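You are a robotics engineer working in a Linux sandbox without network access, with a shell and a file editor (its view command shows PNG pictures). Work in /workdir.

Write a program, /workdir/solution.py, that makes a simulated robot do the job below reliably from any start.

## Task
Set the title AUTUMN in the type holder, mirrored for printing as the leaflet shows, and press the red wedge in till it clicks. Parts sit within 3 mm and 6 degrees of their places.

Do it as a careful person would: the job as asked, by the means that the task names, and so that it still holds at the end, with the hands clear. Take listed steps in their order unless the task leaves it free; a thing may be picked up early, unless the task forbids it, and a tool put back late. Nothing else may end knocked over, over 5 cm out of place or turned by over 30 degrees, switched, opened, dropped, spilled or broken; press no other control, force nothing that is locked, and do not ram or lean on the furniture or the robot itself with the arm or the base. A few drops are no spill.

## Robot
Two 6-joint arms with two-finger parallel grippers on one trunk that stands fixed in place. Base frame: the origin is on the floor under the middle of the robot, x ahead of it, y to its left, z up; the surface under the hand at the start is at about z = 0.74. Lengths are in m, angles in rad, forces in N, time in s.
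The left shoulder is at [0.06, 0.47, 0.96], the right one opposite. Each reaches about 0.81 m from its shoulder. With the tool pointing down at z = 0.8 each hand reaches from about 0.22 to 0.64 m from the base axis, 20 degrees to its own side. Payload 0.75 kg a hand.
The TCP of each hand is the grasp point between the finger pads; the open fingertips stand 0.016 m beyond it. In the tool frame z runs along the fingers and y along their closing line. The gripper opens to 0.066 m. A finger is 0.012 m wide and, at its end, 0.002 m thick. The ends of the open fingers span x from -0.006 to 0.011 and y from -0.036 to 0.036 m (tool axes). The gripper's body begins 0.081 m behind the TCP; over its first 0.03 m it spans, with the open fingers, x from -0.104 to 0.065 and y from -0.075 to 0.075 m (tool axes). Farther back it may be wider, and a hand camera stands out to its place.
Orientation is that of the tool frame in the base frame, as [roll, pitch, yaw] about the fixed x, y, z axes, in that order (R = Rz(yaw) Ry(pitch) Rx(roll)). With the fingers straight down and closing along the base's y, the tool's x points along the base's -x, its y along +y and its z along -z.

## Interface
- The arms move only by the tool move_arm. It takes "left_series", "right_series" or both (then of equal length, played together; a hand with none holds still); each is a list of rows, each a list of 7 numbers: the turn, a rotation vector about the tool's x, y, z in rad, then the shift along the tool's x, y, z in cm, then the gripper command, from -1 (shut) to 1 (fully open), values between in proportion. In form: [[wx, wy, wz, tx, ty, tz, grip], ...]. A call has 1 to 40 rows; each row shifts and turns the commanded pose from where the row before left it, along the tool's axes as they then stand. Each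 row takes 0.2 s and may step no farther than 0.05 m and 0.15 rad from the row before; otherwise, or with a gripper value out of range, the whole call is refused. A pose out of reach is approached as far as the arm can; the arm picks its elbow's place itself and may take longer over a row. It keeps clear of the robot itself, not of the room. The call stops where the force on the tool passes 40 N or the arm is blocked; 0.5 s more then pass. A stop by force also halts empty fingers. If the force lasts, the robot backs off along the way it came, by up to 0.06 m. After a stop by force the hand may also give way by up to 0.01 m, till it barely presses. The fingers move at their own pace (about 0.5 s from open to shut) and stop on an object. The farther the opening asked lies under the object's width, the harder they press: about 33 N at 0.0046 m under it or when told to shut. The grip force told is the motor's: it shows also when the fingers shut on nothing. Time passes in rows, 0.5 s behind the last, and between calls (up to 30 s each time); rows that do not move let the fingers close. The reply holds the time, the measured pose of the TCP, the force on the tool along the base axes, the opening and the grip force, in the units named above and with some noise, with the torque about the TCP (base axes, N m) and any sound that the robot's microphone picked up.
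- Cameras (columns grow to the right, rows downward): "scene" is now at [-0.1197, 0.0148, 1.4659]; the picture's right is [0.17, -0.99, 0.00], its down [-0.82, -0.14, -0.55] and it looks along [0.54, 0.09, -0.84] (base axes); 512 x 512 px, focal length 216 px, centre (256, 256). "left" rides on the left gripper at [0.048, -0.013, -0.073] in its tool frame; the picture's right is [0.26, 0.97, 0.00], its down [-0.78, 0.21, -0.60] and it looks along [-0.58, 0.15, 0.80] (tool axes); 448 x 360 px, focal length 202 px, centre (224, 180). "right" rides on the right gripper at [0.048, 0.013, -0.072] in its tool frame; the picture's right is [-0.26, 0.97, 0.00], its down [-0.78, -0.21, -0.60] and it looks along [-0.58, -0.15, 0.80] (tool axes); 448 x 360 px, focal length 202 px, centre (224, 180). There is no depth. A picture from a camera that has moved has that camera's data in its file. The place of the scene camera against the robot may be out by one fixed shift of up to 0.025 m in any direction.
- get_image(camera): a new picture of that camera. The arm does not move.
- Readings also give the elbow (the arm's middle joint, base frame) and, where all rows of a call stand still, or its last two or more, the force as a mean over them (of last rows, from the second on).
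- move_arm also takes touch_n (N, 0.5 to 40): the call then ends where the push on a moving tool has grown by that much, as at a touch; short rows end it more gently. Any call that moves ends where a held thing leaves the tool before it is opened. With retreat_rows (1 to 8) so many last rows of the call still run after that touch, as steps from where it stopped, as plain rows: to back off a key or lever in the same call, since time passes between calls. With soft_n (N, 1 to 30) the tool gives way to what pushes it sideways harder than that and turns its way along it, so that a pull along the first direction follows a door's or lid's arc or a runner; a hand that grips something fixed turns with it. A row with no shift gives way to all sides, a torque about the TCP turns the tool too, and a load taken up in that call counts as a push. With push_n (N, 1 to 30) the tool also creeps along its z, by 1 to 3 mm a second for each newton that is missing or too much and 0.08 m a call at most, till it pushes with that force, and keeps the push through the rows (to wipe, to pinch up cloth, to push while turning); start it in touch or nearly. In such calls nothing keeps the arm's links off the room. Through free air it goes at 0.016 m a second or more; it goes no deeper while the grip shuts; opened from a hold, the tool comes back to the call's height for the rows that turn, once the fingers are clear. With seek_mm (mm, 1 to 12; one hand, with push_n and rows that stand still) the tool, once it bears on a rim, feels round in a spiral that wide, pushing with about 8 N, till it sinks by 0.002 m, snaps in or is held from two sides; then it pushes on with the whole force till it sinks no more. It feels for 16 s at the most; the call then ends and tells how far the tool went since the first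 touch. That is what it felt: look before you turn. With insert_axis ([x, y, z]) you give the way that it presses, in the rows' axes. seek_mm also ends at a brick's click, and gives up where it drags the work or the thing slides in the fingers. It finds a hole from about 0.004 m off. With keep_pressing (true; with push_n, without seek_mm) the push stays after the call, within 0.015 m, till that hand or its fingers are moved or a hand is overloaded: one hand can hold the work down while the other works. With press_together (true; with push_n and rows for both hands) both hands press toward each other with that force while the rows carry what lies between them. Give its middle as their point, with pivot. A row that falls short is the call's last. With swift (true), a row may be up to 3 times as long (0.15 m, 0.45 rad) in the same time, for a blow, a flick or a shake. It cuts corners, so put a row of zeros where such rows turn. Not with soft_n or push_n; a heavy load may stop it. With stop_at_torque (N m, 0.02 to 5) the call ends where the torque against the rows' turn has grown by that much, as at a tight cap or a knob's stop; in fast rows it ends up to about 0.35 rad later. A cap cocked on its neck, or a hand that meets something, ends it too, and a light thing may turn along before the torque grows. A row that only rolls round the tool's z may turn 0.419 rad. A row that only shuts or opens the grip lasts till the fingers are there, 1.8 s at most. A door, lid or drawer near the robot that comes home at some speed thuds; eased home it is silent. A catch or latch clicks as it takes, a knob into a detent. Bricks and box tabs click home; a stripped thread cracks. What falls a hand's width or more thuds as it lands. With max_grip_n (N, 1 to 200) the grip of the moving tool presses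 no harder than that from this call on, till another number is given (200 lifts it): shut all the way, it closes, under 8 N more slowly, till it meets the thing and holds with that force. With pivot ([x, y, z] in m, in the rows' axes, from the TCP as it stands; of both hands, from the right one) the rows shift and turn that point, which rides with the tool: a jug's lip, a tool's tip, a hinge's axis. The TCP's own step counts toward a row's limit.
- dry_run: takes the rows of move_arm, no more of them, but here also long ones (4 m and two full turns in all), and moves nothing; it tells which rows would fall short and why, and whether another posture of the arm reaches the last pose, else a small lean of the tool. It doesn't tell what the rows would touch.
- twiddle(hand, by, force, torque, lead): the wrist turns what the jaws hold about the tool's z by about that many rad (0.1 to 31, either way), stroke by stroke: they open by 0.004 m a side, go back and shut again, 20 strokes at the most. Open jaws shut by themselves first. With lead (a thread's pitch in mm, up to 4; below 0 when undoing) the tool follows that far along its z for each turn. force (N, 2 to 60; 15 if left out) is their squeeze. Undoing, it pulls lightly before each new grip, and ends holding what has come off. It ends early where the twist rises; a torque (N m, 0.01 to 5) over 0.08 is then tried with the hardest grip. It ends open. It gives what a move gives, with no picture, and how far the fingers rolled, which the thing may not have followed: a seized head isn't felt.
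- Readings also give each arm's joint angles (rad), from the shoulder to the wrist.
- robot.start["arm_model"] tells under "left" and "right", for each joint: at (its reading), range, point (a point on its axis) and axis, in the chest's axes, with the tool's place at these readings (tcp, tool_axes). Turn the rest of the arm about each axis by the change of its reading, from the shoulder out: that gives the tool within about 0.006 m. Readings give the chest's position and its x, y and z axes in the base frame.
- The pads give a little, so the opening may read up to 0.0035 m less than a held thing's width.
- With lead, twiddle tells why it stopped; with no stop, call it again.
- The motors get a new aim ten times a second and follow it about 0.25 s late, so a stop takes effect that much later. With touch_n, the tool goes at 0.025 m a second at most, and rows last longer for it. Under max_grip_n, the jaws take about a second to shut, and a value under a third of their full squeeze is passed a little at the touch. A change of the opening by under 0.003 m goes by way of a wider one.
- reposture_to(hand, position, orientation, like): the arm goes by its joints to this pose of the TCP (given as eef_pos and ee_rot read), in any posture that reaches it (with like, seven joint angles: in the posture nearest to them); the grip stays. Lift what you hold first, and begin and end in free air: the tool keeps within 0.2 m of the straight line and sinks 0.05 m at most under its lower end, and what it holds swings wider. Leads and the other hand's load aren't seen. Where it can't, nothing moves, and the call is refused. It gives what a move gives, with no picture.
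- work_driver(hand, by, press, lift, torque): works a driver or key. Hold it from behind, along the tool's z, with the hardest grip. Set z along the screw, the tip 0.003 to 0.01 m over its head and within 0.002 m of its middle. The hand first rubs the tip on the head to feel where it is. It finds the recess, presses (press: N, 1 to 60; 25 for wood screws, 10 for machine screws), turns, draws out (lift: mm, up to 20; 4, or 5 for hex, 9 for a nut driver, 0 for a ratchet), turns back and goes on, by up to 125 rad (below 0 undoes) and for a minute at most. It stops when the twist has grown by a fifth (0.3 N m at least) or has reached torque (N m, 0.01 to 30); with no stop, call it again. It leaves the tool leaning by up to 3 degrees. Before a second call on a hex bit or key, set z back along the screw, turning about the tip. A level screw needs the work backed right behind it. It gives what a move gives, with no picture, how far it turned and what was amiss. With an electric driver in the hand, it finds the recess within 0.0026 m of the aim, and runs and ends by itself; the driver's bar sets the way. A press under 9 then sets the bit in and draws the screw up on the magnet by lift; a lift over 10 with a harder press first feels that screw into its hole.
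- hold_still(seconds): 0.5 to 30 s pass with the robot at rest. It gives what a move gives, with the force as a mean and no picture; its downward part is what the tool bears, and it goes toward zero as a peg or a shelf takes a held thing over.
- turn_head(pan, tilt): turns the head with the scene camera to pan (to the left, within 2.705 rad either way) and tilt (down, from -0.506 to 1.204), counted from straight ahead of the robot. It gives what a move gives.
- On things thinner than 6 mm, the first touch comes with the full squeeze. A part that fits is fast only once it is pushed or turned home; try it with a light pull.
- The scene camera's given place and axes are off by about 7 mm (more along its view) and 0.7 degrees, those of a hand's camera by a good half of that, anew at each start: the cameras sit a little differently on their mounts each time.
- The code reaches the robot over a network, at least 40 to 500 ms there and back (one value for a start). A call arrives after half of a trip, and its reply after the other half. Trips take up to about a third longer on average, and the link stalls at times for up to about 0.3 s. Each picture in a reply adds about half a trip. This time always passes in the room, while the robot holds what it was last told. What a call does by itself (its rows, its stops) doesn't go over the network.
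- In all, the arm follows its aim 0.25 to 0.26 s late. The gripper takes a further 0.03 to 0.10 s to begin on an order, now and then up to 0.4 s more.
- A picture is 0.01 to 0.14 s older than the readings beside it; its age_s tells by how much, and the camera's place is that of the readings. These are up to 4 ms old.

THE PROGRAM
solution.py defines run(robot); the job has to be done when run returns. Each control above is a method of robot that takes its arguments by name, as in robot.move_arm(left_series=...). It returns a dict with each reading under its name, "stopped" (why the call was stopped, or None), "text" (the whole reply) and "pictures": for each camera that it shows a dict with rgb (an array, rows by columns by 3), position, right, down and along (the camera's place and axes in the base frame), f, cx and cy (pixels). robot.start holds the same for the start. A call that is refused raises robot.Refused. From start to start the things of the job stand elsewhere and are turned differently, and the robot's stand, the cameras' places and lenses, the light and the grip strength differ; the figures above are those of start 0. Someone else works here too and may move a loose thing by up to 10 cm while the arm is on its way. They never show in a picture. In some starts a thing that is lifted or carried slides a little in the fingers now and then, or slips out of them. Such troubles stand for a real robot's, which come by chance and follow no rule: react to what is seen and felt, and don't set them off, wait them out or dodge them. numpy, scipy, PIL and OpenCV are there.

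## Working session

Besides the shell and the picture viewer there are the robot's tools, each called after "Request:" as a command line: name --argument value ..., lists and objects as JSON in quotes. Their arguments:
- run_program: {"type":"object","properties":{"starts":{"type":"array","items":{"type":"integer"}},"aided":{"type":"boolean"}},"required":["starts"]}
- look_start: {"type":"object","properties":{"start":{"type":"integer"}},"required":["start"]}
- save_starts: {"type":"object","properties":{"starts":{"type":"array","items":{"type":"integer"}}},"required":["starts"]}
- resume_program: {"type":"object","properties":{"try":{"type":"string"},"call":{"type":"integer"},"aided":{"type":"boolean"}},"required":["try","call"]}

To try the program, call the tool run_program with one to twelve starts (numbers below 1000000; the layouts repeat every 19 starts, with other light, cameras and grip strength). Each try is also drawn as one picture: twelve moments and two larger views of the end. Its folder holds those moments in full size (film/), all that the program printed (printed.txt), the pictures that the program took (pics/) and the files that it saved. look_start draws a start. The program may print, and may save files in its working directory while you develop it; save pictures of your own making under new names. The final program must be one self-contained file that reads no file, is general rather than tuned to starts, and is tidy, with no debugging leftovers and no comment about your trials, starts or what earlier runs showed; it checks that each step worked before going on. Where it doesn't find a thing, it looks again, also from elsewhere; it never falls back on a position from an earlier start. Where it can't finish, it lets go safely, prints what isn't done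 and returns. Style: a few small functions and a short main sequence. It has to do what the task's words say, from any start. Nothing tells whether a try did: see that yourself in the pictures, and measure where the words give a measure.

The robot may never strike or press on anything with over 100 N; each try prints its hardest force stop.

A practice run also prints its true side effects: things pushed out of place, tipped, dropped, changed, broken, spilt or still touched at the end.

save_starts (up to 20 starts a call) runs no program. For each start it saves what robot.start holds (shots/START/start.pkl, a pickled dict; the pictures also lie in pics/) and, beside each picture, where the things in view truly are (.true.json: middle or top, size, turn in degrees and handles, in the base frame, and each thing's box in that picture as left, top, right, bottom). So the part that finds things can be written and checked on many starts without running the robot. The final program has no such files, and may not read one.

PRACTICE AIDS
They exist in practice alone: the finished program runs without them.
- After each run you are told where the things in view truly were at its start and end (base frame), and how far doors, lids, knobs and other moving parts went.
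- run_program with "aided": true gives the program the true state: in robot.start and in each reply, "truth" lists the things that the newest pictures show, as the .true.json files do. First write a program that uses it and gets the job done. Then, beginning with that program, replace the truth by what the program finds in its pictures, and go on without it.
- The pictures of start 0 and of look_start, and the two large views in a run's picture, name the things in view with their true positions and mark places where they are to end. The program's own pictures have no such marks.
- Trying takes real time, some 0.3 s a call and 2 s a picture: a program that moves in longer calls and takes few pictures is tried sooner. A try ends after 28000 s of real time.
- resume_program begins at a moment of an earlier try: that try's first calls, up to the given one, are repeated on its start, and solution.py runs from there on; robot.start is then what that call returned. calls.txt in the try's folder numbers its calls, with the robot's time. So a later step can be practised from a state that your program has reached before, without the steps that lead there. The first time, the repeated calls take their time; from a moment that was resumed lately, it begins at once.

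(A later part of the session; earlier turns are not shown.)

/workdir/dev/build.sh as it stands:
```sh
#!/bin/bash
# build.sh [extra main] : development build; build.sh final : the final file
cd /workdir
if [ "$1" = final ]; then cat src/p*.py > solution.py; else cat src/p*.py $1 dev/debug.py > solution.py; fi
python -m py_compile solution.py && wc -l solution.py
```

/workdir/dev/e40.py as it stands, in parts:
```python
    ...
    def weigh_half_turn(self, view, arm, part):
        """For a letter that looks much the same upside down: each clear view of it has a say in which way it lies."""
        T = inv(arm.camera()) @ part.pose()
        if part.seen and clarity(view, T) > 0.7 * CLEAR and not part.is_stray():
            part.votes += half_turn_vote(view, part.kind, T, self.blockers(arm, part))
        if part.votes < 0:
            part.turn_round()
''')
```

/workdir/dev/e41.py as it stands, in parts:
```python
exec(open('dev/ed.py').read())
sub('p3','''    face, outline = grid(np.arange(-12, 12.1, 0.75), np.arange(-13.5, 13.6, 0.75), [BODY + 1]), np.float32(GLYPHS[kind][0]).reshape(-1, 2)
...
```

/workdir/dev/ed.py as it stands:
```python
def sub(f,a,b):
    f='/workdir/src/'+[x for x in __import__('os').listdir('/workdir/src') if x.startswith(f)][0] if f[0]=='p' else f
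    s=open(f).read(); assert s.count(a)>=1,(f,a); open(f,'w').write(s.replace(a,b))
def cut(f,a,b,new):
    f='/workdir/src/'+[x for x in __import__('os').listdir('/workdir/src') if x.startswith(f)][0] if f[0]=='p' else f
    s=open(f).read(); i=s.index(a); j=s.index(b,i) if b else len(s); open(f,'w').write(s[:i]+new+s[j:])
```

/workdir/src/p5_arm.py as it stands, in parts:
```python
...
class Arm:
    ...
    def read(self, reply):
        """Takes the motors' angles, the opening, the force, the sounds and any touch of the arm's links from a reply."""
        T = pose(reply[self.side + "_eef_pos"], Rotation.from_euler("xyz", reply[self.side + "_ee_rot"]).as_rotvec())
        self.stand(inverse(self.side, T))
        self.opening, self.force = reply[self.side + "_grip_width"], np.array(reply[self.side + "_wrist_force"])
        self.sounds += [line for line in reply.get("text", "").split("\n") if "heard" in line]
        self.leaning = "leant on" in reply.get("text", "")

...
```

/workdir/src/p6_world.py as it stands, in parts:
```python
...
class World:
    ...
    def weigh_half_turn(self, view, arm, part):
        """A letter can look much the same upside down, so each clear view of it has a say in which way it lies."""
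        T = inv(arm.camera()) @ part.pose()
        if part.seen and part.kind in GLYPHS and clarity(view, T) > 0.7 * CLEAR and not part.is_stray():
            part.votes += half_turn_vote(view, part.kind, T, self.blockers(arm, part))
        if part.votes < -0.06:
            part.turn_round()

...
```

```bash
cd /workdir; python - <<'E'
exec(open('dev/ed.py').read())
sub('p6','''        if part.votes < 0:
''','''        if part.votes < -0.06:
''')
E
diff -r src_bak10 src; dev/build.sh; rm -f dev/nset?.pkl
```

```text
diff -r src_bak10/p3_vision.py src/p3_vision.py
187a188,203
> def half_turn_vote(view, kind, T, blockers):
>     """By how much better a block's face suits this pose than its half turn; 0 if too little of it shows.
>     It goes by the edges and by the warmth over the face, which shadow and gloss change little."""
>     face = grid(*(np.linspace(1.5 - size / 2, size / 2 - 1.5, 35) for size in (WIDTH[kind], DEPTH)), [BODY + 1])
>     outline, scores = np.float32(GLYPHS[kind][0]).reshape(-1, 2), []
>     wood = np.array([cv2.pointPolygonTest(outline, (x, y), False) < 0 for x, y, _ in face])
>     for turn in (np.eye(4), yaw(np.pi)):
>         fit = fit_edges(view, SHAPES[kind], T @ turn, np.diag(spread(1.2, 1.2) ** 2), blockers, (3, 2, 2))
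>         points = apply(fit.pose, face * MM)
>         shows = (view.sample(view.free, view.project(points)) > 0) & ~hidden(points, blockers)
>         if shows.mean() < 0.7:
>             return 0
>         scores.append(fit.matched / 2 + np.corrcoef(view.sample(view.warmth, view.project(points[shows])), wood[shows])[0, 1])
>     return scores[0] - scores[1]
> 
> 
diff -r src_bak10/p4_belief.py src/p4_belief.py
53c53
<         self.clarity, self.seen, self.presses = 0, False, 0
---
>         self.clarity, self.votes, self.seen, self.presses = 0, 0, False, 0
67a68,71
> 
>     def turn_round(self):
>         """Takes it as lying half a turn the other way."""
>         self.base, self.votes = self.base @ yaw(np.pi), -self.votes
diff -r src_bak10/p6_world.py src/p6_world.py
109a110,111
>         for part in self.loose():
>             self.weigh_half_turn(view, arm, part)
259,262c261,264
<         for part in self.loose(kind):
<             if kind == "wedge" and abs(gap(to_camera @ part.pose(), fit.pose)[5]) > np.pi / 2:
<                 part.base = part.base @ yaw(np.pi)
<             if (part is old or not part.seen) and self.absorb(arm, part, fit):
---
>         for part in [part for part in self.loose(kind) if part is old or not part.seen]:
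>             if abs(gap(to_camera @ part.pose(), fit.pose)[5]) > np.pi / 2:
>                 part.turn_round()
>             if self.absorb(arm, part, fit):
266c268
<         part.kind, part.clarity, part.seen = kind, clear, self.place(arm, part, fit)
---
>         part.kind, part.clarity, part.votes, part.seen = kind, clear, 0, self.place(arm, part, fit)
268a271,278
> 
>     def weigh_half_turn(self, view, arm, part):
>         """A letter can look much the same upside down, so each clear view of it has a say in which way it lies."""
>         T = inv(arm.camera()) @ part.pose()
>         if part.seen and part.kind in GLYPHS and clarity(view, T) > 0.7 * CLEAR and not part.is_stray():
>             part.votes += half_turn_vote(view, part.kind, T, self.blockers(arm, part))
>         if part.votes < -0.06:
>             part.turn_round()
1733 solution.py
```

Request:
run_program --starts '[681285,2006,18998,2025]' --aided true

```text
start 681285: the program ran to its end; ended at 620 s after 326 calls; force stops 0; side effects: none; picture: runs/040_start681285/film.png
truly, at the start (base frame, m): type holder middle [0.534, -0.026, 0.753], turned -95.0 degrees; letter-a type block middle [0.504, 0.122, 0.752], turned -136.0 degrees; letter-u type block middle [0.342, -0.11, 0.752], turned -156.0 degrees; letter-t type block middle [0.502, -0.275, 0.752], turned -94.0 degrees; letter-u type block middle [0.416, 0.146, 0.752], turned -80.0 degrees; letter-m type block middle [0.416, -0.191, 0.752], turned 70.0 degrees; letter-n type block middle [0.41, -0.115, 0.752], turned -139.0 degrees; locking wedge middle [0.48, 0.177, 0.75], turned 81.0 degrees; letter-w type block middle [0.376, -0.017, 0.752], turned -86.0 degrees; letter-v type block middle [0.431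, 0.045, 0.752], turned -95.0 degrees; stove pillar middle [0.396, -0.331, 0.773], turned -90.0 degrees; stove pillar middle [0.396, -0.377, 0.773], turned -90.0 degrees
truly, at the end (base frame, m): type holder middle [0.534, -0.026, 0.753], turned -95.0 degrees; letter-a type block middle [0.527, -0.096, 0.766], turned -95.0 degrees; letter-u type block middle [0.529, -0.072, 0.766], turned -95.0 degrees; letter-t type block middle [0.531, -0.05, 0.766], turned -95.0 degrees; letter-u type block middle [0.533, -0.028, 0.766], turned -95.0 degrees; letter-m type block middle [0.536, -0.001, 0.766], turned -95.0 degrees; letter-n type block middle [0.539, 0.028, 0.766], turned -95.0 degrees; locking wedge middle [0.541, 0.049, 0.764], turned 85.0 degrees; stove pillar middle [0.396, -0.377, 0.773], turned -90.0 degrees; stove pillar middle [0.396, -0.331, 0.773], turned -90.0 degrees; stove pillar middle [0.396, -0.423, 0.773], turned -90.0 degrees; seal handle middle [0.396, -0.469, 0.777], turned -90.0 degrees; pillar rack middle [0.396, -0.4, 0.746], turned -90.0 degrees; square seal head middle [0.411, -0.55, 0.75], turned -78.0 degrees; tealight middle [0.536, -0.375, 0.747], turned -90.0 degrees; sealing set board middle [0.516, -0.525, 0.747], turned -90.0 degrees
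fingers left call 9 [-0.7 1.8 -2.9 0.2 -0.0 0.1] measured
fingers right call 18 [-2.1 -2.6 5.7 -0.0 -0.1 0.0] measured
!! call 318 ['heard: snap']
AUTUMN is set and the wedge has clicked in.
latched True row AUTUMNw done: calls 326 looks 73 real 813s

start 2006: the program ran to its end; ended at 821 s after 369 calls; force stops 0; side effects: none; picture: runs/040_start2006/film.png
truly, at the start (base frame, m): type holder middle [0.519, 0.041, 0.753], turned -81.0 degrees; letter-a type block middle [0.407, 0.096, 0.752], turned -2.0 degrees; letter-u type block middle [0.419, -0.094, 0.752], turned 70.0 degrees; letter-t type block middle [0.375, -0.154, 0.752], turned -62.0 degrees; letter-u type block middle [0.506, -0.098, 0.752], turned -162.0 degrees; letter-m type block middle [0.368, -0.218, 0.752], turned -142.0 degrees; letter-n type block middle [0.429, 0.146, 0.752], turned 32.0 degrees; locking wedge middle [0.354, -0.104, 0.75], turned 95.0 degrees; letter-w type block middle [0.376, -0.017, 0.752], turned -86.0 degrees; letter-v type block middle [0.431, 0.045, 0.752], turned -95.0 degrees; stove pillar middle [0.396, -0.331, 0.773], turned -90.0 degrees; stove pillar middle [0.396, -0.377, 0.773], turned -90.0 degrees; stove pillar middle [0.396, -0.423, 0.773], turned -90.0 degrees; pillar rack middle [0.396, -0.4, 0.746], turned -90.0 degrees; type leaflet middle [0.691, 0.024, 0.873], turned -92.0 degrees; tealight middle [0.536, -0.375, 0.747], turned -90.0 degrees
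truly, at the end (base frame, m): type holder middle [0.518, 0.042, 0.753], turned -81.0 degrees; letter-a type block middle [0.53, -0.028, 0.766], turned -81.0 degrees; letter-u type block middle [0.526, -0.004, 0.766], turned -81.0 degrees; letter-t type block middle [0.523, 0.018, 0.766], turned -81.0 degrees; letter-u type block middle [0.519, 0.039, 0.766], turned -81.0 degrees; letter-m type block middle [0.514, 0.066, 0.766], turned -81.0 degrees; letter-n type block middle [0.509, 0.095, 0.766], turned -81.0 degrees; locking wedge middle [0.506, 0.116, 0.764], turned 100.0 degrees; stove pillar middle [0.396, -0.377, 0.773], turned -90.0 degrees; stove pillar middle [0.396, -0.331, 0.773], turned -90.0 degrees; stove pillar middle [0.396, -0.423, 0.773], turned -90.0 degrees; seal handle middle [0.396, -0.469, 0.777], turned -90.0 degrees; pillar rack middle [0.396, -0.4, 0.746], turned -90.0 degrees; square seal head middle [0.411, -0.55, 0.75], turned -78.0 degrees; tealight middle [0.536, -0.375, 0.747], turned -90.0 degrees; sealing set board middle [0.516, -0.525, 0.747], turned -90.0 degrees
fingers left call 9 [-1.0 -1.1 -2.0 0.1 0.0 -0.3] measured
fingers right call 18 [0.6 5.4 -3.9 -0.3 0.1 -0.1] measured
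!! call 333 ['heard: snap']
!! call 339 ['heard: pop']
!! call 359 ['heard: snap']
AUTUMN is set and the wedge has clicked in.
latched True row AUTUMNw done: calls 369 looks 77 real 1045s

start 18998: the program ran to its end; ended at 1026 s after 434 calls; force stops 0; side effects: none; picture: runs/040_start18998/film.png
truly, at the start (base frame, m): type holder middle [0.539, -0.045, 0.753], turned -94.0 degrees; letter-a type block middle [0.452, 0.051, 0.752], turned -21.0 degrees; letter-u type block middle [0.447, -0.057, 0.752], turned -85.0 degrees; letter-t type block middle [0.553, -0.239, 0.752], turned 165.0 degrees; letter-u type block middle [0.513, 0.151, 0.752], turned -163.0 degrees; letter-m type block middle [0.377, -0.125, 0.752], turned -133.0 degrees; letter-n type block middle [0.36, 0.065, 0.752], turned 128.0 degrees; locking wedge middle [0.489, -0.18, 0.75], turned -127.0 degrees; letter-v type block middle [0.431, -0.005, 0.752], turned -95.0 degrees; letter-w type block middle [0.376, -0.067, 0.752], turned -86.0 degrees; stove pillar middle [0.396, -0.381, 0.773], turned -90.0 degrees
truly, at the end (base frame, m): type holder middle [0.539, -0.045, 0.753], turned -94.0 degrees; letter-a type block middle [0.534, -0.116, 0.766], turned -94.0 degrees; letter-u type block middle [0.536, -0.092, 0.766], turned -94.0 degrees; letter-t type block middle [0.537, -0.07, 0.766], turned -94.0 degrees; letter-u type block middle [0.539, -0.048, 0.766], turned -94.0 degrees; letter-m type block middle [0.541, -0.021, 0.766], turned -94.0 degrees; letter-n type block middle [0.543, 0.008, 0.766], turned -94.0 degrees; locking wedge middle [0.544, 0.03, 0.764], turned 88.0 degrees; stove pillar middle [0.396, -0.381, 0.773], turned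 -90.0 degrees; stove pillar middle [0.396, -0.427, 0.773], turned -90.0 degrees; stove pillar middle [0.396, -0.473, 0.773], turned -90.0 degrees; pillar rack middle [0.396, -0.45, 0.746], turned -90.0 degrees; seal handle middle [0.396, -0.519, 0.777], turned -90.0 degrees; tealight middle [0.536, -0.425, 0.747], turned -90.0 degrees; square seal head middle [0.411, -0.6, 0.75], turned -78.0 degrees; letter-w type block middle [0.376, -0.067, 0.752], turned -86.0 degrees
fingers left call 9 [0.6 4.7 -9.6 -0.2 0.1 -0.5] measured
fingers right call 18 [-1.9 1.3 -1.2 -0.1 -0.3 0.3] measured
!! call 399 ['heard: snap']
!! call 400 ['heard: pop']
!! call 422 ['heard: snap']
AUTUMN is set and the wedge has clicked in.
latched True row AUTUMNw done: calls 434 looks 90 real 1239s

start 2025: the program ran to its end; ended at 1690 s after 683 calls; force stops 0; side effects: none; picture: runs/040_start2025/film.png
truly, at the start (base frame, m): type holder middle [0.519, 0.04, 0.753], turned -81.0 degrees; letter-a type block middle [0.407, 0.096, 0.752], turned -2.0 degrees; letter-u type block middle [0.419, -0.094, 0.752], turned 70.0 degrees; letter-t type block middle [0.375, -0.154, 0.752], turned -62.0 degrees; letter-u type block middle [0.506, -0.099, 0.752], turned -162.0 degrees; letter-m type block middle [0.368, -0.218, 0.752], turned -142.0 degrees; letter-n type block middle [0.429, 0.146, 0.752], turned 32.0 degrees; locking wedge middle [0.354, -0.105, 0.75], turned 95.0 degrees; letter-w type block middle [0.376, -0.017, 0.752], turned -86.0 degrees; letter-v type block middle [0.431, 0.045, 0.752], turned -95.0 degrees; stove pillar middle [0.396, -0.331, 0.773], turned -90.0 degrees; stove pillar middle [0.396, -0.377, 0.773], turned -90.0 degrees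; pillar rack middle [0.396, -0.4, 0.746], turned -90.0 degrees; stove pillar middle [0.396, -0.423, 0.773], turned -90.0 degrees; type leaflet middle [0.691, 0.024, 0.873], turned -92.0 degrees; tealight middle [0.536, -0.375, 0.747], turned -90.0 degrees
truly, at the end (base frame, m): type holder middle [0.52, 0.039, 0.753], turned -80.0 degrees; letter-a type block middle [0.533, -0.03, 0.766], turned -80.0 degrees; letter-u type block middle [0.528, -0.007, 0.766], turned -80.0 degrees; letter-t type block middle [0.525, 0.015, 0.766], turned -80.0 degrees; letter-u type block middle [0.521, 0.037, 0.766], turned -80.0 degrees; letter-m type block middle [0.516, 0.063, 0.766], turned -80.0 degrees; letter-n type block middle [0.511, 0.092, 0.766], turned -80.0 degrees; locking wedge middle [0.507, 0.114, 0.764], turned 100.0 degrees; stove pillar middle [0.396, -0.377, 0.773], turned -90.0 degrees; stove pillar middle [0.396, -0.331, 0.773], turned -90.0 degrees; stove pillar middle [0.396, -0.423, 0.773], turned -90.0 degrees; seal handle middle [0.396, -0.469, 0.777], turned -90.0 degrees; pillar rack middle [0.396, -0.4, 0.746], turned -90.0 degrees; tealight middle [0.536, -0.375, 0.747], turned -90.0 degrees; sealing set board middle [0.516, -0.525, 0.747], turned -90.0 degrees; melting spoon middle [0.376, -0.664, 0.748], turned -90.0 degrees
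truly, parts that move: door lever turns from 0 (shut) to 40 (open) degrees: -0 at the start, -0 to -0 on the way, -0 at the end
fingers left call 9 [-6.3 -2.8 -4.2 -0.0 -0.4 -0.1] measured
fingers right call 18 [-1.9 -0.4 3.1 -0.1 -0.1 0.3] measured
Setback: the fingers didn't close on the wedge.
Setback: the wedge isn't to be seen.
Setback: the wedge isn't to be seen.
Setback: the wedge isn't to be seen.
!! call 677 ['heard: snap']
AUTUMN is set and the wedge has clicked in.
latched True row AUTUMNw done: calls 683 looks 166 real 2000s
```

```bash
cd /workdir; grep -v "follow ask\|settle" runs/040_start2025/trace.txt | cut -c1-200 | awk '/plan call .* wedge/{f=1} f' | head -150
```

```text
> plan call 316  wedge 
> pick call 316  wedge left lean 20 open 46
  look 65 call 321 l 0.2s W+0.96/38 wedge+1.00/31 jump [0.5 0.4 0.4 -0.0 0.0 -0.1]
  look 66 call 325 l 0.4s W+0.82/47 wedge+1.00/35 jump [0.1 0.4 0.6 -0.0 -0.1 -0.0]
> set_part call 331  wedge 
> carry call 331  wedge [0.503 0.116 0.793]
  look 67 call 333 l 0.6s W-0.81/11 N+0.99/76 V+0.98/62 M+0.98/80 U+1.00/24 wedge+0.93/35 holder+1.00/56 jump [-0.3 -0.4 -0.3 -0.1 -0.1 -0.1] | held in holder [-80.1 0.1 53.0 -0.6 -0.8 0.1] in hand [0
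> set_part call 333  wedge 
  look 68 call 337 l 0.4s N+0.85/75 V+1.00/62 M+0.97/74 U+0.91/20 wedge+0.93/35 holder+1.00/59 jump [-0.0 -0.3 -0.1 -0.1 -0.0 -0.0] | held in holder [-75.6 -0.4 43.0 -0.7 -0.1 -0.1] in hand [0.4 0.6 0
  look 69 call 340 l 0.2s N+0.91/79 V+1.00/62 M+0.96/67 wedge+0.95/35 holder+1.00/59 jump [-0.0 -0.3 -0.1 -0.1 0.0 -0.0] | held in holder [-76.3 0.4 26.2 -1.2 0.3 0.0] in hand [0.4 0.7 1.1 -1.2 0.7 -0
  look 70 call 351 l 0.2s N+0.84/80 V+1.00/60 M+0.96/66 wedge+0.90/35 holder+0.98/55 jump [-0.1 -0.2 -0.1 -0.1 -0.0 -0.0] | held in holder [-76.3 0.8 21.2 -1.1 0.3 0.3] in hand [0.4 0.8 1.1 -1.4 0.6 -
> check_row call 355 
> look_at call 355   
  look 71 call 357 l 0.7s W+0.91/21 N+1.00/69 V+1.00/62 T+1.00/52 M+0.93/78 U+0.92/64 wedge-0.50/28 holder+0.89/104 jump [0.1 -0.1 -0.1 0.0 0.1 0.0]
> look_at call 357   
  look 72 call 360 r 0.4s W+0.98/72 U+1.00/56 A+0.80/65 V+1.00/62 T+1.00/53 M+1.00/16 U+1.00/56 holder+0.88/67 jump [1.0 1.2 0.3 -0.1 0.0 0.0]
> look_at call 360   
  look 73 call 364 l 0.3s N+0.95/80 V+1.00/62 M+0.96/39 wedge+0.65/22 holder+0.88/60 jump [0.0 -0.3 -0.3 0.0 -0.1 -0.1]
  row True A[71.0 -1.6 16.8 -4.9 -1.0 0.1] U[47.7 -0.4 15.1 1.0 -2.9 -0.4] T[25.2 -0.1 14.7 -0.5 -1.0 -0.1] U[3.5 0.3 15.1 0.4 -3.1 -0.1] M[-24.5 -0.5 14.3 -1.0 0.5 -0.2] N[-53.4 0.5 14.8 0.8 -1.3 -0.
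> press_down call 364  wedge
> poke call 364  [-77.2  45. ] [-77.2  29.5]
  look 74 call 366 l 0.9s N+1.00/57 U+0.93/33 T+1.00/46 M+0.97/66 U+1.00/54 wedge-0.52/29 holder+0.89/131 jump [-1.0 -0.1 -0.4 -0.0 0.1 -0.1]
> check_row call 385 
> look_at call 385   
  look 75 call 387 l 0.5s W+1.00/52 N+1.00/71 V+1.00/62 T+0.96/57 M+1.00/78 U+0.97/61 wedge+0.61/16 holder+0.94/115 jump [-0.0 -0.4 -0.2 0.1 0.0 0.0]
> look_at call 387   
  look 76 call 391 r 0.7s W+0.97/85 U+1.00/57 A+0.82/65 V+1.00/53 T+1.00/40 holder+0.81/61 jump [-0.3 0.5 0.2 0.0 -0.1 -0.0]
  row True A[71.6 -1.1 16.1 -5.0 -1.5 -0.3] U[47.9 -0.4 14.8 -0.0 -2.7 -0.2] T[25.1 -0.0 14.4 -0.6 -0.2 -0.2] U[3.5 0.0 14.8 -0.5 -3.2 0.1] M[-23.8 -0.3 14.4 -0.3 -0.8 -0.3] N[-52.7 0.2 14.8 -0.4 -2.6
> press_down call 391  wedge
> poke call 391  [-77.2  45. ] [-77.2  29.5]
  look 77 call 396 l 0.7s W+1.00/23 N+0.91/45 U+1.00/47 A+0.79/15 V+1.00/42 T+0.91/49 M+0.97/48 U+0.95/51 wedge+0.88/28 holder+0.81/145 jump [0.3 -0.4 -0.1 -0.3 0.0 -0.2]
> check_row call 414 
> look_at call 414   
  look 78 call 416 l 0.7s W+0.98/93 N+1.00/68 U+1.00/56 A+0.75/56 V+1.00/62 T+1.00/53 M+1.00/84 U+0.95/64 wedge-0.51/32 holder+0.87/137 jump [-0.1 0.3 0.4 -0.2 0.0 -0.1]
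> look_at call 416   
  look 79 call 418 l 0.6s N+0.90/68 U+0.89/54 V+0.96/37 T+0.93/48 M+0.93/69 U+0.91/54 wedge+1.00/16 holder+0.96/166 jump [-0.3 -0.5 0.2 0.1 -0.2 -0.1]
  row True A[71.3 -1.1 15.3 -4.0 -2.2 -0.3] U[46.9 -0.4 14.3 -0.2 -1.5 -0.0] T[24.6 0.1 14.1 -0.8 0.1 -0.1] U[2.4 -0.1 15.1 -0.8 -2.4 -0.3] M[-24.7 -0.4 14.4 -1.0 -0.3 -0.1] N[-53.3 -0.2 14.6 -1.1 -2.
> press_down call 418  wedge
> poke call 418  [-77.2  45. ] [-77.2  29.5]
  look 80 call 420 l 0.8s W+1.00/24 N+0.97/46 U+0.89/57 A+0.86/57 V+0.97/49 T+0.89/52 M+1.00/42 U+1.00/48 wedge+0.82/30 holder+0.94/124 jump [0.4 0.1 -0.2 0.0 -0.0 0.1]
> check_row call 441 
> look_at call 441   
  look 81 call 443 l 0.7s W+1.00/93 N+0.86/64 U+0.93/50 A+0.85/55 V+1.00/50 T+0.93/51 M+0.98/86 U+0.82/55 wedge+0.61/29 holder+0.94/176 jump [-0.2 0.1 0.7 -0.1 -0.1 -0.1]
  row True A[70.7 -0.4 14.7 -2.4 0.0 0.1] U[47.2 -0.4 14.3 -0.5 -1.6 -0.2] T[25.0 0.2 14.1 -1.2 0.0 0.2] U[2.5 0.1 14.8 -0.7 -1.0 -0.5] M[-24.3 -0.3 14.6 -1.7 0.4 -0.1] N[-52.6 0.1 14.6 -1.6 -2.0 -0.8
> press_down call 443  wedge
> plan call 443  wedge 
> pick call 443  wedge left lean 0 open 46
  look 82 call 446 l 0.5s N+1.00/66 V+0.98/62 M+0.96/78 wedge+0.69/35 holder+0.98/62 jump [-0.2 -0.3 0.6 -0.2 -0.2 0.0]
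  look 83 call 451 l 0.3s N+0.97/68 V+0.97/57 M+0.92/67 wedge+0.63/34 holder+0.90/70 jump [-0.0 -0.2 -0.5 0.1 -0.0 -0.0]
  SETBACK in pick : the fingers didn't close on the wedge
Setback: the fingers didn't close on the wedge.
> recover call 455 
> survey call 456 
  look 84 call 458 l 0.5s N+0.94/75 T-1.00/12 M+0.95/61 U+0.87/49 W+1.00/46 V+1.00/42 holder+0.82/91 jump [0.0 -0.3 -0.1 -0.2 -0.0 -0.0]
  look 85 call 460 l 0.8s N+0.96/53 U+1.00/39 A+1.00/28 T+1.00/30 M+0.90/64 U+0.90/50 W+0.97/89 V+0.87/52 holder+0.87/127 jump [0.3 0.0 0.2 -0.1 -0.1 0.1]
  look 86 call 462 l 0.4s N+0.86/75 U+1.00/42 A+0.86/54 T+0.89/46 M+0.93/68 U+0.86/54 V+0.84/56 holder+0.97/147 jump [-0.0 -0.3 0.2 0.0 0.1 0.1]
  look 87 call 464 l 0.4s N+0.97/63 A+0.75/37 M+0.92/63 U+0.82/21 W+0.98/81 V+0.98/62 holder+0.80/128 jump [0.1 -0.2 0.1 0.2 -0.1 -0.1]
  look 88 call 467 r 0.5s U+0.90/42 A+0.86/45 T+0.93/21 W-1.00/10 holder+1.00/56 jump [-0.1 -0.0 -0.2 0.0 -0.0 0.1]
  look 89 call 469 r 1.2s U+0.95/39 A+0.78/58 T+0.81/46 M+0.79/24 U+1.00/40 W+0.89/84 V+1.00/24 holder+0.89/102 jump [0.3 -0.4 0.4 0.1 -0.0 -0.2]
  look 90 call 471 r 0.9s N+0.92/63 U+1.00/42 A+0.89/57 T+0.89/48 M+0.81/72 U+0.81/50 V+0.93/34 holder+0.88/178 jump [0.2 0.8 0.3 0.0 0.1 0.0]
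  look 91 call 473 r 0.5s N+0.89/64 M+0.82/72 U+0.93/24 W+0.92/81 V+0.97/53 holder+0.85/112 jump [-0.0 0.4 -0.3 -0.1 0.0 0.2]
> check_row call 473 
> look_at call 473   
  look 92 call 475 r 0.8s U+1.00/56 A+0.80/61 T+1.00/53 M+0.96/46 U+1.00/56 W+1.00/66 V+1.00/62 holder+0.87/88 jump [-1.1 0.5 2.1 -0.4 -0.2 0.1]
> look_at call 475   
  look 93 call 478 l 0.8s N+0.91/72 M+1.00/85 V+0.96/62 holder+0.89/81 jump [0.4 -1.1 3.1 0.2 0.2 0.1]
  row True A[70.7 0.1 14.6 -2.1 1.0 -0.1] U[47.0 -0.4 14.3 -0.9 -1.3 0.1] T[24.5 0.1 14.2 -1.6 0.6 0.1] U[3.1 0.2 14.8 -0.9 -1.5 0.2] M[-24.5 0.0 14.9 -0.7 0.5 -0.0] N[-53.1 0.3 14.7 -1.0 -1.5 -0.2]
> search call 478  wedge
> look_at call 478   
  look 94 call 480 l 0.6s N-0.50/79 M-0.79/11 V+1.00/62 holder-0.97/77 jump [0.1 -0.8 0.1 0.1 0.1 -0.0]
> find_stray call 480   wedge 
  strays look 94 wedge 4
> look_at call 480  
  look 95 call 482 l 0.5s N+0.79/75 U+0.92/25 T+1.00/25 M+0.92/15 U-1.00/9 V+0.93/22 holder+0.62/108 jump [0.4 -0.6 1.2 0.8 0.3 0.6]
  strays look 95 wedge 0
> look_at call 482  
  look 96 call 484 l 0.2s N+0.97/70 T+0.88/18 M+0.98/80 U+1.00/70 V+0.98/62 holder+0.82/101 jump [1.9 -0.4 1.1 -0.2 0.2 0.0]
  strays look 96 wedge 0
> look_at call 484  
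  look 97 call 487 l 0.5s N+0.95/67 M+0.95/65 U+1.00/19 W+0.92/93 V+0.99/62 holder+0.70/92 jump [1.0 1.1 -0.2 -0.1 0.4 0.1]
  strays look 97 wedge 4
> look_at call 487  
  look 98 call 489 l 0.5s N+0.89/54 U+0.95/51 A+0.84/43 T+0.86/46 M+0.87/74 U+0.85/53 W+0.96/71 V+0.93/55 holder+0.89/166 jump [-0.2 0.3 0.7 -0.3 0.0 -0.1]
  strays look 98 wedge 0
  way up 3.2 at [0.501 0.125 0.769] up [-0.99 -0.01  0.13] z [ 0.17 -0.98  0.13]
> look_at call 489   
  look 99 call 492 r 0.6s U+0.92/64 A+0.74/55 T+1.00/53 M+0.94/28 U+1.00/56 W+0.98/60 V+1.00/62 holder+0.91/78 jump [-1.4 0.6 0.1 -0.3 0.1 0.3]
> find_stray call 492   wedge 
  strays look 99 wedge 0
> look_at call 492   
  look 100 call 494 r 1.0s N+0.87/57 M+0.87/26 W+0.98/85 V+1.00/39 holder+0.89/67 jump [0.4 -0.4 1.2 0.2 -0.1 0.1]
> find_stray call 494   wedge 
  strays look 100 wedge 0
  SETBACK in search : the wedge isn't to be seen
Setback: the wedge isn't to be seen.
> recover call 494 
> survey call 495 
  look 101 call 497 r 0.3s W+1.00/93 V+0.97/62 jump [-0.0 -0.6 -0.4 0.0 -0.0 0.0]
  look 102 call 499 r 0.4s N+1.00/20 M-0.60/7 W+0.98/93 V+0.95/62 holder+0.93/42 jump [0.1 -0.3 0.4 0.0 -0.1 -0.0]
  look 103 call 501 r 0.3s U+0.88/53 A+0.89/57 T+0.95/46 U+1.00/25 holder+0.84/83 jump [0.4 1.6 -0.4 0.0 0.0 0.1]
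  look 104 call 503 r 1.1s N+0.89/63 U+0.73/48 A+0.86/51 T+0.84/54 M+0.75/71 U+0.82/53 W+1.00/81 V+0.90/57 holder+0.82/145 jump [-0.2 0.4 0.3 0.1 0.1 0.1]
  look 105 call 506 l 0.3s W+0.98/93 V+0.97/37 holder-1.00/8 jump [-0.1 0.1 -0.1 -0.1 -0.1 -0.1]
  look 106 call 508 l 0.5s N-0.62/10 W+0.99/93 V+0.98/62 holder+0.91/114 jump [-0.9 -0.5 0.0 -0.1 -0.1 0.1]
  look 107 call 510 l 0.4s N+0.91/67 U+1.00/41 A+0.88/54 T+0.96/47 M+0.94/73 U+0.83/54 holder+0.81/152 jump [-0.1 -1.4 -0.2 -0.3 -0.3 -0.1]
  look 108 call 512 l 0.8s N+0.89/39 U+0.81/45 A+0.82/49 T+0.96/42 M+0.85/73 U+0.78/51 W+0.97/81 V+0.98/56 holder+0.83/104 jump [-0.0 -0.3 -0.4 -0.1 0.2 0.0]
> check_row call 512 
> look_at call 512   
  look 109 call 514 l 1.3s N+1.00/75 U+0.98/40 T+1.00/58 M+0.92/86 U+0.95/61 W+1.00/52 V+0.98/62 holder+0.82/132 jump [-0.4 -1.9 1.6 0.2 -0.3 -0.1]
> look_at call 514   
  look 110 call 518 r 0.9s U+0.80/73 A+0.79/65 T+1.00/35 U+1.00/17 W-1.00/15 V+1.00/61 holder+0.80/77 jump [0.2 4.9 2.3 -0.1 0.1 0.5]
  row True A[69.3 -0.1 15.3 -1.7 0.6 -0.5] U[45.5 -0.2 15.0 0.1 -0.7 -0.2] T[23.5 0.4 15.3 -0.4 -0.1 -0.1] U[1.5 0.4 15.4 -0.5 -1.6 0.5] M[-25.7 0.1 15.7 0.1 -0.3 0.1] N[-54.8 0.1 14.8 -0.1 -1.5 0.1]
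> search call 518  wedge
> look_at call 518   
  look 111 call 522 l 0.5s N+0.95/80 M+0.91/21 V+1.00/62 holder+0.73/71 jump [2.6 -0.7 1.5 -0.0 -0.2 0.3]
> find_stray call 522   wedge 
  strays look 111 wedge 1
> look_at call 522  
  look 112 call 524 l 1.7s N-0.37/17 T+0.72/23 M-0.59/16 U+0.61/42 V-1.00/7 holder-0.53/98 jump [-0.7 -0.3 -0.5 0.2 0.1 -0.2]
  strays look 112 wedge 1
> look_at call 524  
  look 113 call 526 l 1.1s N+0.94/68 M+0.96/89 U+0.62/15 V+1.00/62 holder+0.87/86 jump [-0.8 -0.5 0.6 -0.1 -0.1 -0.0]
  strays look 113 wedge 0
> look_at call 526  
  look 114 call 528 l 2.0s N+0.75/70 M+1.00/32 W+0.94/93 V+0.96/62 holder+0.89/79 jump [-1.0 1.2 0.1 0.0 0.4 0.1]
  strays look 114 wedge 4
> look_at call 528  
  look 115 call 530 l 0.8s N+0.90/61 U+0.85/48 A+0.91/35 T+0.82/45 M+0.86/74 U+0.92/49 W+0.96/88 V+0.90/60 holder+0.80/183 jump [0.1 -0.2 -0.2 -0.3 0.2 0.0]
  strays look 115 wedge 0
  way up 2.5 at [0.508 0.116 0.781] up [-0.25 -0.04 -0.97] z [ 0.   -0.25 -0.97]
> look_at call 530   
  look 116 call 532 l 0.5s N+0.95/62 U+0.91/53 A+0.87/54 T+0.97/50 M+0.92/88 U+0.86/56 W+1.00/93 V+1.00/50 holder+0.69/191 jump [0.8 0.1 1.2 -0.3 0.0 -0.3]
> find_stray call 532   wedge 
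  strays look 116 wedge 0
> look_at call 532   
  look 117 call 535 l 0.6s W+0.98/87 holder-1.00/20 jump [0.7 0.8 1.3 -0.2 0.1 0.1]
> find_stray call 535   wedge 
  strays look 117 wedge 0
  SETBACK in search : the wedge isn't to be seen
Setback: the wedge isn't to be seen.
> recover call 535 
> survey call 536 
  look 118 call 538 l 0.4s N+1.00/17 W+0.97/93 holder+0.91/69 jump [-0.3 -0.1 0.1 -0.2 0.0 -0.2]
  look 119 call 540 l 0.4s N+0.90/53 M+0.97/62 U+1.00/15 W+1.00/93 V+0.95/61 holder+0.83/91 jump [0.1 -0.4 0.4 -0.2 -0.2 0.1]
  look 120 call 542 l 0.6s N+0.94/58 U+0.89/46 A+0.90/54 T+0.90/50 M+0.96/73 U+0.91/54 V+0.82/32 holder+0.88/149 jump [-0.1 -0.4 0.3 -0.1 0.1 0.1]
  look 121 call 544 l 0.4s U+1.00/40 A+0.88/53 T+0.94/37 U+0.79/24 W+1.00/81 V+1.00/62 holder+0.82/119 jump [0.2 -0.2 -0.1 0.0 0.0 -0.2]
  look 122 call 547 r 0.3s W+1.00/60 V-1.00/10 jump [0.0 -0.6 0.2 0.3 -0.2 0.4]
  look 123 call 549 r 0.4s U-1.00/10 A+0.90/45 W+0.95/93 V+0.93/62 holder+0.84/69 jump [-0.2 -0.1 0.5 0.2 0.0 -0.1]
  look 124 call 551 r 0.6s N-0.83/9 U+0.83/52 A+0.90/57 T+0.95/38 M+0.95/62 U+0.91/53 holder+0.93/124 jump [0.4 0.9 -0.5 -0.1 -0.0 0.1]
  look 125 call 553 r 0.5s N+0.84/65 U+0.80/49 A+0.88/13 T+1.00/35 M+0.81/76 U+0.82/53 W+1.00/83 V+0.94/62 holder+0.75/114 jump [-0.1 0.4 -0.0 0.4 0.1 0.4]
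> check_row call 553 
```

```bash
cd /workdir; cat src/p8*.py
```

```text
# ---------------------------------------------------------------- getting about and looking

def pointing(position, turn, lean):
    """The tool pointing down, turned about the vertical; a positive lean swings its tip toward the camera's side."""
    return pose(position) @ yaw(turn) @ pitch(np.pi + lean)


HOVER = 0.032
STEEP, SLANT = (0, -0.064, 0.147), (0, -0.015, 0.165)    # where a camera has the point that it looks at
PARKING = {side: pointing((0.27, -0.36 * s, TABLE + 0.22), 0, 0) for side, s in SIGN.items()}


def room_on_way(world, heights, poses, points):
    """The least clearance along these poses. Midway, the longer the way, the wider a berth the leaflet gets."""
    berths = 0.08 * norm(poses[-1][:3, 3] - poses[0][:3, 3]) * np.sin(np.linspace(0, np.pi, len(poses)))
    return min(min(clearance(heights, T, points), clearance(world.table.leaflet, pose((berth, 0, 0)) @ T, points))
               for T, berth in zip(poses, berths))


def travel(world, arm, target, opening=None):
    """Takes a hand to a pose by the lowest way that is clear, with the other hand parked."""
    for other in world.arms:
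        if other is not arm and not other.parked and target is not PARKING[arm.side]:
            park(world, other)
    world.active, arm.parked = arm, False
    heights, points = world.heights(), hand_points(max(arm.opening, opening or 0))
    for thing in world.held(arm):
        points = np.vstack([points, apply(thing.local(), thing.shape.corners)])
    ways = []
    for rise in (0, 0.015, 0.03, 0.05, 0.08, 0.12, 0.17):
        over, back = up(min(rise, 0.03)), pose((-0.3 * max(rise - 0.03, 0), 0, rise))
        way = [arm.angles(T) for T in (over @ arm.pose(), back @ arm.pose(), back @ target, over @ target, target)]
        room = room_on_way(world, heights, [arm.pose(q) for q in np.linspace(*way[1:3], int(norm(way[2] - way[1]) / 0.03) + 2)], points)
        if rise == 0 or min(arm.reserve(back @ arm.pose()), arm.reserve(back @ target)) > -0.02:
            ways.append((min(room, 0.012) - rise / 100, way))
        if room > 0.012:
            break
    if opening and not world.held(arm):
        arm.grip = min(opening / 0.033 - 1, 1.0)
    arm.follow(max(ways, key=lambda entry: entry[0])[1])
    if norm(gap(arm.pose(), target)[:3]) > 0.018:
        arm.follow([arm.angles(target)])


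def lift(arm, height=HOVER):
    arm.follow([arm.angles(up(height) @ arm.pose())], pace=0.015)


def park(world, arm):
    travel(world, arm, PARKING[arm.side])
    arm.parked = True


def look_at(world, point, vary=0, side=None):
    """Takes a picture of a point from above, from the handiest place (vary > 0 gives others), or aslant from a given side."""
    heights, choices = world.heights(), []
    turns, leans, aim = (range(0, 360, 30), (0, 15, 30), STEEP) if side is None else ((side - 25, side, side + 25), (0, -10), SLANT)
    for arm, turn, lean in itertools.product(world.arms, turns, leans):
        T = pointing((0, 0, 0), turn * DEG, lean * DEG)
        T[:3, 3] = np.r_[point[:2], TABLE] - apply(T @ arm.mount(), aim)
        overhang = apply(T, (0, 0, -HAND))[0] - point[0]
        if arm.reserve(T) > 0.05 and clearance(heights, T, hand_points(0.066)) > 0.025 and (overhang < 0 or side is not None):
            choices.append((norm(arm.angles(T) - arm.q) + 2 * (arm is not world.active), arm, T))
    if choices:
        _, arm, T = sorted(choices, key=lambda choice: choice[0])[4 * vary % len(choices)]
        travel(world, arm, T, 0.066)
        return world.look(arm)


Shot = namedtuple("Shot", "view arm q")


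def overview(world, arm, vary):
    """Takes pictures of one half of the table and of its middle from well above; vary (-1 to 1) shifts the places."""
    shots, s = [], SIGN[arm.side]
    for x, y, turn, lean in ((0.3, 0.13, -10, 3), (0.37, 0.13, 10, -8), (0.41, 0.13, -5, -22), (0.33, -0.02, 28, -5)):
        place = (x - 0.015 * abs(vary), -s * (y - 0.03 * vary), TABLE + 0.19 + 0.03 * abs(vary))
        travel(world, arm, pointing(place, s * (turn + 10 * vary) * DEG, lean * DEG), 0.066)
        shots.append(Shot(world.photo(arm), arm, arm.q))
    # The fingers are the one thing that is dark in the same place in all these pictures.
    blend = copy.copy(shots[0].view)
    blend.rgb = np.max([shot.view.rgb for shot in shots], axis=0)
    world.measure_fingers(blend, arm)
    return shots


def replay(world, shots):
    """Gives each shot's view and arm, with the arm taken as standing where it then stood."""
    now = [(arm, arm.q) for arm in world.arms]
    try:
        for view, arm, q in shots:
            arm.stand(q)
            yield view, arm
    finally:
        for arm, q in now:
            arm.stand(q)


def survey(world):
    """Finds afresh the holder, the leaflet behind it, the parts, and whatever else stands on the table."""
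    vary = (0, 1, -1)[world.setbacks % 3]
    shots = [shot for arm in sorted(world.arms, key=lambda arm: arm is not world.active) for shot in overview(world, arm, vary)]
    world.forget()
    for view, arm in replay(world, shots):
        world.mask_fingers(view, arm)
        world.level(view, arm)
    if not any([world.find_holder(view, arm) for view, arm in replay(world, shots)]):
        raise Setback("the holder isn't to be seen")
    world.anchor()
    world.table.find_leaflet([(view, arm.camera()) for view, arm in replay(world, shots)], world.holder.pose()[:3, 3])
    for view, arm in replay(world, shots):
        world.study(view, arm)
    world.table.mark_out()


def find_stray(world, view, kind, place):
    """If a picture shows a part that has fallen over or lies on the holder, looks at it from all sides to learn how it lies."""
    shape, sights, guesses = SHAPES[kind], [world.sight(view, world.active)], world.stray_guesses(view, world.active, kind, place)
    if not guesses:
        return
    place = apply(guesses[0], shape.corners.mean(0))
    for side in (0, 90, 180, 270):
        if view := look_at(world, place, side=side):
            sights.append(world.sight(view, world.active))
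            guesses += world.stray_guesses(view, world.active, kind, place)
    score, T, doubt = which_way_up(sights, shape, guesses)
    if score > 6 and all(norm(other.pose()[:2, 3] - place[:2]) > 0.02 for other in world.loose()):
        part = Thing(world.belief, kind, T)
        part.put(T, doubt)
        part.clarity = CLEAR
        world.parts.append(part)
        look_at(world, place)


def search(world, kind):
    """Looks closely round where a part was last, and at whatever is unread or was read from afar, till one more such part is found."""
    places, unread = [], world.table.clutter()
    if world.last_place is not None:
        near = cv2.circle(np.zeros_like(unread), cells(world.last_place).tolist(), 110, 1, -1)
        places += [world.last_place, *(MAP_CORNER + middle * MM for middle, _ in blobs(unread & near, 300)), world.holder.pose()[:3, 3]]
    places += [MAP_CORNER + middle * MM for middle, area in blobs(unread) if area < 2500]
    places += [part.pose()[:2, 3] for part in sorted(world.loose(), key=lambda part: part.clarity) if part.clarity < 1000]
    known = len(world.loose(kind))
    for place in places:
        view = look_at(world, place, world.setbacks)
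        if view and len(world.loose(kind)) <= known:
            find_stray(world, view, kind, place)
        if len(world.loose(kind)) > known:
            return
    raise Setback(f"the {kind} isn't to be seen")
```

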